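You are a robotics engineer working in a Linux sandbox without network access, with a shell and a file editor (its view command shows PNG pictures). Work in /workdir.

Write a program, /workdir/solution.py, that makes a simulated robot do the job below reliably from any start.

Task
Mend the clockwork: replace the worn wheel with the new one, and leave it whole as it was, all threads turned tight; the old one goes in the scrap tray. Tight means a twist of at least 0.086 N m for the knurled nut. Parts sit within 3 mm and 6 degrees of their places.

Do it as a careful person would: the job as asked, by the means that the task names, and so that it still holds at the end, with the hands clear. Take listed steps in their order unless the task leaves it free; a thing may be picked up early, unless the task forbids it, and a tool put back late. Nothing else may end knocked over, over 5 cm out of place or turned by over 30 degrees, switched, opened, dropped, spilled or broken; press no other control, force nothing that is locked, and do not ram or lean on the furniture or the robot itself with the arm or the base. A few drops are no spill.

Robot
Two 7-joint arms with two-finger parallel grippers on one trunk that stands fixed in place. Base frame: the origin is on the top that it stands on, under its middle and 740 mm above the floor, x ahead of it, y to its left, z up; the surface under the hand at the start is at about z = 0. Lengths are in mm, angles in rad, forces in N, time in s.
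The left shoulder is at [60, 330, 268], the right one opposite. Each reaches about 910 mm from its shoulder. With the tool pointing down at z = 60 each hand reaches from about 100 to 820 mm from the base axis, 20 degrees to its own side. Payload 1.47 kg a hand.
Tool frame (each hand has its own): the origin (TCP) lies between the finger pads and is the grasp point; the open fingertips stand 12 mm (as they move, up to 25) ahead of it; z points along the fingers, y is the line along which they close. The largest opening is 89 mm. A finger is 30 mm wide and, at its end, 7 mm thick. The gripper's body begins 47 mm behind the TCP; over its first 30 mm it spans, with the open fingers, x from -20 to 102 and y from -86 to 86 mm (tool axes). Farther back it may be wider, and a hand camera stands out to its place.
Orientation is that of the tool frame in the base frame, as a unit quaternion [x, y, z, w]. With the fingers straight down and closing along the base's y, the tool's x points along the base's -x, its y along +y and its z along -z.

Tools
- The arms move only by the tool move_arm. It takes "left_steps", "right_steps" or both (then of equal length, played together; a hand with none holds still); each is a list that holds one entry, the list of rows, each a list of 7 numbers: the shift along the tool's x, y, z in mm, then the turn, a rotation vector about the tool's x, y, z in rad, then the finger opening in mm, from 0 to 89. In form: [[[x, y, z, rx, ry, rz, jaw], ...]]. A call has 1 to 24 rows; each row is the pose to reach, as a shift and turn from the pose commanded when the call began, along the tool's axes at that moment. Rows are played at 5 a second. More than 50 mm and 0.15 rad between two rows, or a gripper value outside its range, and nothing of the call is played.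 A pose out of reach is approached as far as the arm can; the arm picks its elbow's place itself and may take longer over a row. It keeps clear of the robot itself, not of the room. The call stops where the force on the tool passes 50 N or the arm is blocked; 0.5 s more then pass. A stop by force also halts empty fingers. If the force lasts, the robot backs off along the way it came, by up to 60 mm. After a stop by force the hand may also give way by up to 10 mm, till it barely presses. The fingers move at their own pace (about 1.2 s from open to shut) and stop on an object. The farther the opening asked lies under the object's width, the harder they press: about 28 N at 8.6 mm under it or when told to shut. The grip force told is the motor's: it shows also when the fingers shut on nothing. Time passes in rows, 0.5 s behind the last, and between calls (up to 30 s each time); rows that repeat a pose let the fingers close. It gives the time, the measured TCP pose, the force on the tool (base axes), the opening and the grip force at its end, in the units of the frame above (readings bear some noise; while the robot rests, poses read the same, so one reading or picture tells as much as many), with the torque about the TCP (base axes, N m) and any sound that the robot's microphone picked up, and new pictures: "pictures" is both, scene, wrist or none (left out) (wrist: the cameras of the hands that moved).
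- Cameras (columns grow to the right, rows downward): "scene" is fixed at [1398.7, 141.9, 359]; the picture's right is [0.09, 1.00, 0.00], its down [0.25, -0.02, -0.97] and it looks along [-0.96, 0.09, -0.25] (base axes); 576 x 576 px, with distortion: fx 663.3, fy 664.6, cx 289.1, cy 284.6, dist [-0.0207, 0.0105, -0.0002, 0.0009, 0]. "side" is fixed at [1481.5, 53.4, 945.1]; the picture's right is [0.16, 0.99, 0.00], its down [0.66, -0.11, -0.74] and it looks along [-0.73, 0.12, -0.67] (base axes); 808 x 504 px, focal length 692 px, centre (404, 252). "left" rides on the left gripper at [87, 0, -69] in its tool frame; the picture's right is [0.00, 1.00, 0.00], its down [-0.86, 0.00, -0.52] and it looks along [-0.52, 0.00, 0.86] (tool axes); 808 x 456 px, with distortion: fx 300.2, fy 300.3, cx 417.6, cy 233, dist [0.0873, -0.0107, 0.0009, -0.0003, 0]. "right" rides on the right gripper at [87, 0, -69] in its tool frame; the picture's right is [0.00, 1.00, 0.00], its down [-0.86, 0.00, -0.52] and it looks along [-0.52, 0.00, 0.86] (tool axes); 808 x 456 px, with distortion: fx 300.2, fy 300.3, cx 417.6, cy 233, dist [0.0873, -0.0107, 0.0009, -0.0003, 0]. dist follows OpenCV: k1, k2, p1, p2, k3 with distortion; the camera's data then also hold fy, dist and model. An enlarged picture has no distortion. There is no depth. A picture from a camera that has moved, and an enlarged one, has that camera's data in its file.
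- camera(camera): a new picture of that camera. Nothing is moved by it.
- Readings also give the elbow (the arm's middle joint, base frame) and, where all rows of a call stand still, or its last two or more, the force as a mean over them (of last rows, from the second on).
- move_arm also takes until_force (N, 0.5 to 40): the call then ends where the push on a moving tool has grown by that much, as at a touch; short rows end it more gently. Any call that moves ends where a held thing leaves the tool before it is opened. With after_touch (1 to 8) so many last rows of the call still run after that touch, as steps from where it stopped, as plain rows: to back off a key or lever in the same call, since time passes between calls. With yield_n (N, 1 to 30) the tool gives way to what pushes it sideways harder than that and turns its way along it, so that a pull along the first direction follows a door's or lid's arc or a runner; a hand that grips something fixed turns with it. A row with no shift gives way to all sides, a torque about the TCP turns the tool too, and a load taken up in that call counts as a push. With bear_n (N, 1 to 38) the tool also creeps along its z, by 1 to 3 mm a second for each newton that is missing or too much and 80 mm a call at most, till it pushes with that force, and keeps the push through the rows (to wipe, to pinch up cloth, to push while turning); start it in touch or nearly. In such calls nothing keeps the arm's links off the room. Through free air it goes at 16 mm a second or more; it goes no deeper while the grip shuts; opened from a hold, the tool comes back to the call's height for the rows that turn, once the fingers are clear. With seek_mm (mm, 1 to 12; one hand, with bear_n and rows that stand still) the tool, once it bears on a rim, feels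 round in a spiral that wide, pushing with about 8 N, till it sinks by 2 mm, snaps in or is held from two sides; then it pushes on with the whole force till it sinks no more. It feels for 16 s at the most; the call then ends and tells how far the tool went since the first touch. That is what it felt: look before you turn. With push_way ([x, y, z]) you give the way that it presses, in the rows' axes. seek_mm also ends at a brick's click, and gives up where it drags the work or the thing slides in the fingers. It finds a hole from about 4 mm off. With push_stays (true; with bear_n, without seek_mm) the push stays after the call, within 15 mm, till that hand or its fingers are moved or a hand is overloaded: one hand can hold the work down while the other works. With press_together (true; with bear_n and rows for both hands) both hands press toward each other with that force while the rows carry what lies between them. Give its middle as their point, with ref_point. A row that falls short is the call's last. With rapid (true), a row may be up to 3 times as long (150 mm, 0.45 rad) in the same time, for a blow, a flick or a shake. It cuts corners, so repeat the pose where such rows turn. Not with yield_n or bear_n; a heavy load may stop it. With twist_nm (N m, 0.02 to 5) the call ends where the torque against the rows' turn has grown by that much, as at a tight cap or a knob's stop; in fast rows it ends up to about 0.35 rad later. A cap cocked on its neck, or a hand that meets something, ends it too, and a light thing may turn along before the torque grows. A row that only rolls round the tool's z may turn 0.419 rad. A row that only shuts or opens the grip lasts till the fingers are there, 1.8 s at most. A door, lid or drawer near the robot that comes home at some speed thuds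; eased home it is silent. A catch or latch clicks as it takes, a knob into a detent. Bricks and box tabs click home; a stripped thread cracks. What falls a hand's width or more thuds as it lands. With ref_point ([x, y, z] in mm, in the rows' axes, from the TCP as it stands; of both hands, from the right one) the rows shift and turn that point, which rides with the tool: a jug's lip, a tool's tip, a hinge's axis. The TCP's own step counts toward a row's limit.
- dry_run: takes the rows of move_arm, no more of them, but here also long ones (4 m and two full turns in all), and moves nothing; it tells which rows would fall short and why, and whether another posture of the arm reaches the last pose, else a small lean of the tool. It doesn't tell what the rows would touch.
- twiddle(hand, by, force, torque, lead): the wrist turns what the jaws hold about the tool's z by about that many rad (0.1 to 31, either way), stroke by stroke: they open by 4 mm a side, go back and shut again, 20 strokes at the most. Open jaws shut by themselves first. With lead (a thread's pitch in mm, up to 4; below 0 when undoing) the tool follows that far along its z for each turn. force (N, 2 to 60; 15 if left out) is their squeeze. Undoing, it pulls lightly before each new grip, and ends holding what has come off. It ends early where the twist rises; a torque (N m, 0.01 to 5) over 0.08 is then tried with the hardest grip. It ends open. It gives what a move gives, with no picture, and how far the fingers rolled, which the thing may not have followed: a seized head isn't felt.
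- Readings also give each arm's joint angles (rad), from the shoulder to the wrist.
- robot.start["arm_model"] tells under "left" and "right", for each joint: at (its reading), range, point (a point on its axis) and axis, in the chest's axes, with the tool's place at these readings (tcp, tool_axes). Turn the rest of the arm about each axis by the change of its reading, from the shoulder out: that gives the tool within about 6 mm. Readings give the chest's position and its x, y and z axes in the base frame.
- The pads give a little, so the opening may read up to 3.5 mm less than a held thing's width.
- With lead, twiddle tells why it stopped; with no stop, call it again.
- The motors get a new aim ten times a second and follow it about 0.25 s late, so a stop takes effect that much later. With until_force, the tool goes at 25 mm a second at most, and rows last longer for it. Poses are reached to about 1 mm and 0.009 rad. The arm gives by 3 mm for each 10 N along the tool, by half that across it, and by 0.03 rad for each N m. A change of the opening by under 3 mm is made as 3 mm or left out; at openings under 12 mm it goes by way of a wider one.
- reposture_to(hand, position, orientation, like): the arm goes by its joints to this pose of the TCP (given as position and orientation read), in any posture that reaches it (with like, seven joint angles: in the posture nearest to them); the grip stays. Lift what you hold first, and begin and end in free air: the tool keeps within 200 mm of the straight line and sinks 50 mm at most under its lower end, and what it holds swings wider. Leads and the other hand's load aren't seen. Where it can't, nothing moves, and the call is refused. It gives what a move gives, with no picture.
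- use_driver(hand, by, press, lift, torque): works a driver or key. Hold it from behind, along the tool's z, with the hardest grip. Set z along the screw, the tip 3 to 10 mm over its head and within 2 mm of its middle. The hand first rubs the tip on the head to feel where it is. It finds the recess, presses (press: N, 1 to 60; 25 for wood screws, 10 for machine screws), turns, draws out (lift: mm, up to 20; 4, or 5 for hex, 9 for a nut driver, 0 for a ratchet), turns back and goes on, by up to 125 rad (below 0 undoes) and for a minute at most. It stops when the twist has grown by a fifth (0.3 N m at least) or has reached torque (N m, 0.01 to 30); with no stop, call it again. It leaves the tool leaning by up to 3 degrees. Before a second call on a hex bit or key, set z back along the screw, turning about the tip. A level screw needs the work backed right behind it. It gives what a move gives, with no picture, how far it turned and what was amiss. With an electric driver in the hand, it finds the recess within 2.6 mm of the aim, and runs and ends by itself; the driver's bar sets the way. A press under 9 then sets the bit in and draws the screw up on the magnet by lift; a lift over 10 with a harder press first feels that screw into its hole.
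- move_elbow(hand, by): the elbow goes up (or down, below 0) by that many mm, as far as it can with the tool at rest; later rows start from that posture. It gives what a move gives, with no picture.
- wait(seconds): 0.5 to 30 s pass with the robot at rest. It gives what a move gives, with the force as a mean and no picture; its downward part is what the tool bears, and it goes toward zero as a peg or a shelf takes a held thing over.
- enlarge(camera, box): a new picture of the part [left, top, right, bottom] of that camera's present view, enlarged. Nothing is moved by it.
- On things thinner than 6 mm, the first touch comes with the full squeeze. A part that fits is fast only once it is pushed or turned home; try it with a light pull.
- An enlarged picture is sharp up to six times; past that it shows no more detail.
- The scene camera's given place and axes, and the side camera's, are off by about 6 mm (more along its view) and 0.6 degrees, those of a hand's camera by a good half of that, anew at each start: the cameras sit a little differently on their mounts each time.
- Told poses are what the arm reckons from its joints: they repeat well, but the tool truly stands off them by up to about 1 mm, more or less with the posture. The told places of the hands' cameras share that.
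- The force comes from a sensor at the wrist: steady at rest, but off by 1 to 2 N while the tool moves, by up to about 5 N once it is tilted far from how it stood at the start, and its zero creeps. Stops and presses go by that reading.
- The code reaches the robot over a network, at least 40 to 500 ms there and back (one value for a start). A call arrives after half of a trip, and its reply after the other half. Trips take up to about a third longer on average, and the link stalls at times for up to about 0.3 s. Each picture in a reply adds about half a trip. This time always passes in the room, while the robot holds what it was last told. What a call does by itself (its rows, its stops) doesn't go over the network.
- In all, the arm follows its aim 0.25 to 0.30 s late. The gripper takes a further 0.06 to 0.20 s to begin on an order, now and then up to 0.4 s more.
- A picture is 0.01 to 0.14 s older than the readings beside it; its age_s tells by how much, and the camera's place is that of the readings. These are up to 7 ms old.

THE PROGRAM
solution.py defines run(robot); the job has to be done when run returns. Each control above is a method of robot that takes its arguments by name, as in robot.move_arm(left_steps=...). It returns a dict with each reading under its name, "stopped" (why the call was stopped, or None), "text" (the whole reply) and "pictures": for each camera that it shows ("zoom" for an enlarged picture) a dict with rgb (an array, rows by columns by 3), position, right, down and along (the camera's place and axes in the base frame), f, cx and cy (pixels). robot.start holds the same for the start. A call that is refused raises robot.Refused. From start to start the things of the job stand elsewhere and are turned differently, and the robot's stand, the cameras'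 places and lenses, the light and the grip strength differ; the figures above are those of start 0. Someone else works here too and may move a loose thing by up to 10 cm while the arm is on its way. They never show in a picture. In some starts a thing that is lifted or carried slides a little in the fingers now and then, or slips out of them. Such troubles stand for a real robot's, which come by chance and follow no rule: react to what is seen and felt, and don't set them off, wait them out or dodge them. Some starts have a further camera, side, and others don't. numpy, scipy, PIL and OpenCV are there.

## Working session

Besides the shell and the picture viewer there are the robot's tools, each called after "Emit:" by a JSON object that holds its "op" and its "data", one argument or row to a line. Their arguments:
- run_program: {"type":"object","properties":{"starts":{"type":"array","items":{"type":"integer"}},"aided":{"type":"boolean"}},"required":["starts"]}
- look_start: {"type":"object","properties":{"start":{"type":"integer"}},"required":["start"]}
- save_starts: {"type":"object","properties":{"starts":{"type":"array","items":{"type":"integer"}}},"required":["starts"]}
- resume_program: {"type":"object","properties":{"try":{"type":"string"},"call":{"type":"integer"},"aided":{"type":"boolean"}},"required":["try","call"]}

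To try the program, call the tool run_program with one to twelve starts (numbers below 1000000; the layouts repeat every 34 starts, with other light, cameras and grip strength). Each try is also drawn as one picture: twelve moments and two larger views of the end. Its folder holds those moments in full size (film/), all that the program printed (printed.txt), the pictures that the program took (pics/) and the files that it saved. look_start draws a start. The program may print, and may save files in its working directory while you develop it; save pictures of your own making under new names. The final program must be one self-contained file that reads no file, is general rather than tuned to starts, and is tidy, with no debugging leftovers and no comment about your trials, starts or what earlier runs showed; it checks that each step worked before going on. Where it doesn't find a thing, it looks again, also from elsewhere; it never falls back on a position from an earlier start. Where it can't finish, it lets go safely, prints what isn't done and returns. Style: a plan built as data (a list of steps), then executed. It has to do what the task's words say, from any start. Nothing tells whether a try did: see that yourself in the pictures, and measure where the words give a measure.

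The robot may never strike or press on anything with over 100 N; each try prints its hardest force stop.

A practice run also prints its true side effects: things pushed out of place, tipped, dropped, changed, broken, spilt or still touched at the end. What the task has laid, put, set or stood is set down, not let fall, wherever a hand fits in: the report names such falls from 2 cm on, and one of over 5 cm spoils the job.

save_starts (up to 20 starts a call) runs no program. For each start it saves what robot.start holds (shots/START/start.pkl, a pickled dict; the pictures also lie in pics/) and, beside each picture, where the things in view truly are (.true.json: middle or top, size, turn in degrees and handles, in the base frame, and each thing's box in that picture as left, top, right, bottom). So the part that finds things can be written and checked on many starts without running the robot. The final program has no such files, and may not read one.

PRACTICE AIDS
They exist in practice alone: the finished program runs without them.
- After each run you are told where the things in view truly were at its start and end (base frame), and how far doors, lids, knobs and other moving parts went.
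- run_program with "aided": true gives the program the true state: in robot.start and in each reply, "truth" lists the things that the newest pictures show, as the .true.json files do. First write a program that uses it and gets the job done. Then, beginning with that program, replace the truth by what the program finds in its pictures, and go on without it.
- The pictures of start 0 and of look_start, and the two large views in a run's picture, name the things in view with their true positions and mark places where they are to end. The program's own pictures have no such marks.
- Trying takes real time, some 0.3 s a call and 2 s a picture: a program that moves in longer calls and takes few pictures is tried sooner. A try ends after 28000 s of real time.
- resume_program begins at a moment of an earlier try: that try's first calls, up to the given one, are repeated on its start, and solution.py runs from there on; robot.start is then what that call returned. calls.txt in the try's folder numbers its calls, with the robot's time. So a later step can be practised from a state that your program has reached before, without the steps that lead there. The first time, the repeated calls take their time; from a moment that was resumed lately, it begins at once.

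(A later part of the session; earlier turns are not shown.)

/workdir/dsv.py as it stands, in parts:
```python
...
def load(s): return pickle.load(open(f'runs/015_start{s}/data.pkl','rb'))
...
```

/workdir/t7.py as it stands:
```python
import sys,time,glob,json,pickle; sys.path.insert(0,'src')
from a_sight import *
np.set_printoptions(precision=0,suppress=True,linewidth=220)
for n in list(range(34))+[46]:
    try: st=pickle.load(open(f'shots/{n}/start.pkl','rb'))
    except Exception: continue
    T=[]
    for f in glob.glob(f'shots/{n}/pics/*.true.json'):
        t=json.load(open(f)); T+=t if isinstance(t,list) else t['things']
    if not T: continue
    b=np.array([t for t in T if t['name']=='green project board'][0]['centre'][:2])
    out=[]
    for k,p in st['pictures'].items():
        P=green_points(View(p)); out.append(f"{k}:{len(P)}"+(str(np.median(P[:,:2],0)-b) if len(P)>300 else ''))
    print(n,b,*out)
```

```bash
cd /workdir; ls shots/12 shots/12/pics; sed -i "s/    if not T: continue/    if n==12: continue/" t7.py; python3 t7.py | tail -22
```

```text
0 [647. 202.] scene:14161[-11. -64.] right:14065[-13. -72.] left:9937[-41. -80.] side:14646[  5. -62.]
1 [576. 202.] scene:12279[58.  4.] right:12585[-18. -62.] left:12730[  2. -48.] side:15108[ 12. -50.]
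2 [612. 237.] scene:13420[ 12. -67.] right:12677[ -4. -59.] left:11727[  0. -63.] side:14202[ -4. -49.]
3 [506. 202.] scene:11441[ 24. -70.] right:12612[ 12. -56.] left:12983[ 12. -50.] side:14554[-10. -58.]
4 [576. 202.] scene:11048[ 36. -60.] right:14140[  4. -62.] left:10944[-10. -64.] side:14480[ 12. -58.]
5 [612. 166.] scene:13153[ 10. -64.] right:7543[  -6. -100.] left:11471[ 28. -60.] side:14952[ -2. -64.]
6 [576. 272.] scene:13895[-24. -62.] right:12269[-18. -72.] left:11591[  8. -70.] side:13574[ 16. -54.]
7 [470. 237.] scene:13107[-24. -49.] right:11683[ 22. -53.] left:12865[ 12. -55.] side:14700[  2. -59.]
8 [576. 202.] scene:12018[  6. -66.] right:14218[  2. -62.] left:12100[ -8. -70.] side:14645[ 16. -62.]
9 [506. 202.] scene:14664[ -4. -48.] right:14339[  0. -58.] left:12534[ 13. -70.] side:14339[ 18. -56.]
10 [576. 202.] scene:12778[ 48. -46.] right:14008[  2. -60.] left:11743[ -4. -72.] side:14775[ 12. -62.]
11 [647. 202.] scene:12823[  1. -64.] right:13364[  3. -62.] left:11245[ 17. -64.] side:13415[ -3. -52.]ls: cannot access 'shots/12': No such file or directory
ls: cannot access 'shots/12/pics': No such file or directory
Traceback (most recent call last):
  File "/workdir/t7.py", line 11, in <module>
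    b=np.array([t for t in T if t['name']=='green project board'][0]['centre'][:2])
               ~~~~~~~~~~~~~~~~~~~~~~~~~~~~~~~~~~~~~~~~~~~~~~~~~~^^^
IndexError: list index out of range
```

```bash
cd /workdir; python3 - <<'E'
import glob,json
for n in list(range(34))+[46]:
    T=[]
    for f in glob.glob(f'shots/{n}/pics/*.true.json'):
        t=json.load(open(f)); T+=t if isinstance(t,list) else t['things']
    names=sorted({t['name'] for t in T})
    if n in(0,13,14) or 'green project board' not in names: print(n,names)
E
sed -i "s/^    b=np.array.*/    b=np.array([t for t in T if t['name']=='clockwork'][0]['centre'][:2])+[42,-42]/" t7.py;  python3 t7.py | tail -22
```

```text
0 ['barrel wheel', 'clock leaflet', 'clockwork', 'escape wheel', 'green project board', 'knurled nut', 'movement bridge', 'new wheel', 'scrap tray', 'six spoke wheel', 'worn wheel']
12 []
13 ['barrel wheel', 'clock leaflet', 'clockwork', 'escape wheel', 'knurled nut', 'movement bridge', 'new wheel', 'scrap tray', 'six spoke wheel', 'worn wheel']
14 ['barrel wheel', 'clock leaflet', 'clockwork', 'escape wheel', 'green project board', 'knurled nut', 'movement bridge', 'new wheel', 'scrap tray', 'six spoke wheel', 'worn wheel']
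18 ['barrel wheel', 'clock leaflet', 'clockwork', 'escape wheel', 'knurled nut', 'movement bridge', 'new wheel', 'scrap tray', 'six spoke wheel', 'worn wheel']
22 ['barrel wheel', 'clock leaflet', 'clockwork', 'escape wheel', 'knurled nut', 'movement bridge', 'new wheel', 'scrap tray', 'six spoke wheel', 'worn wheel']
23 ['barrel wheel', 'clock leaflet', 'clockwork', 'escape wheel', 'knurled nut', 'movement bridge', 'new wheel', 'scrap tray', 'six spoke wheel', 'worn wheel']
25 ['barrel wheel', 'clock leaflet', 'clockwork', 'escape wheel', 'knurled nut', 'movement bridge', 'new wheel', 'scrap tray', 'six spoke wheel', 'worn wheel']
30 ['barrel wheel', 'clock leaflet', 'clockwork', 'escape wheel', 'knurled nut', 'movement bridge', 'new wheel', 'scrap tray', 'six spoke wheel', 'worn wheel']
32 ['barrel wheel', 'clock leaflet', 'clockwork', 'escape wheel', 'knurled nut', 'movement bridge', 'new wheel', 'scrap tray', 'six spoke wheel', 'worn wheel']
13 [611. 237.] scene:12824[ 13. -47.] right:0 left:9934[-25. -67.] side:14475[ 11. -57.]
14 [576. 273.] scene:13034[26. 21.] right:13683[-14. -65.] left:13534[  6. -57.] side:14700[ 14. -45.]
15 [576. 202.] scene:14144[-32. -44.] right:13077[ 12. -56.] left:13478[  6. -68.] side:15019[ 14. -54.]
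16 [505. 202.] scene:13069[47. 18.] right:10845[-41. -76.] left:11575[  5. -58.] side:13984[ 27. -32.]
17 [576. 273.] scene:11358[48. 45.] right:13271[-14. -63.] left:11861[  6. -65.] side:14197[ 14. -53.]
18 [647. 202.] scene:13887[-17. -66.] right:735[ -43. -184.] left:11759[-17. -68.] side:15136[ 15. -60.]
19 [611. 237.] scene:14430[-13. -39.] right:5135[   3. -113.] left:13577[ -3. -69.] side:15329[ 11. -67.]
20 [576. 202.] scene:14447[  2. -58.] right:13085[  6. -62.] left:12702[ 12. -44.] side:14225[ 22. -58.]
21 [576. 273.] scene:14105[  0. -75.] right:13503[  4. -63.] left:13259[ 10. -59.] side:14214[  6. -61.]
22 [505. 202.] scene:15016[ 25. -56.] right:0 left:12143[ 27. -40.] side:14290[  9. -54.]
23 [576. 202.] scene:10109[ 38. -66.] right:0 left:13115[ -4. -66.] side:14215[ 14. -56.]
24 [576. 273.] scene:13589[  0. -59.] right:13325[-12. -63.] left:10994[  4. -69.] side:13890[ 14. -61.]
25 [647. 202.] scene:13504[37. 30.] right:7454[ -15. -110.] left:11994[  9. -60.] side:13230[  1. -54.]
26 [505. 202.] scene:14370[-15. -69.] right:13338[  9. -60.] left:12671[  9. -54.] side:14662[ 11. -52.]
27 [576. 202.] scene:13791[  4. -52.] right:13635[ -2. -58.] left:12019[ 14. -56.] side:13752[ 28. -54.]
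28 [505. 273.] scene:13662[ -3. -61.] right:14328[ -3. -53.] left:12698[  7. -61.] side:14440[ 15. -63.]
29 [576. 273.] scene:14803[-10. -49.] right:13539[ -2. -63.] left:10723[  6. -65.] side:14980[  0. -51.]
30 [647. 202.] scene:12870[  3. -74.] right:0 left:11414[ -1. -66.] side:14408[ 19. -54.]
31 [576. 202.] scene:13649[  2. -68.] right:14025[  8. -64.] left:12286[ 10. -68.] side:14463[  6. -48.]
32 [611. 237.] scene:8777[89. 77.] right:12906[-17. -59.] left:4837[ 47. -71.] side:15169[ 21. -17.]
33 [576. 202.] scene:13507[ 24. -64.] right:14273[ -6. -64.] left:12791[  8. -58.] side:14962[ 14. -52.]
46 [647. 202.] scene:11726[ 53. -54.] right:8572[ -1. -90.] left:7437[  9. -94.] side:14612[ 11. -62.]
```

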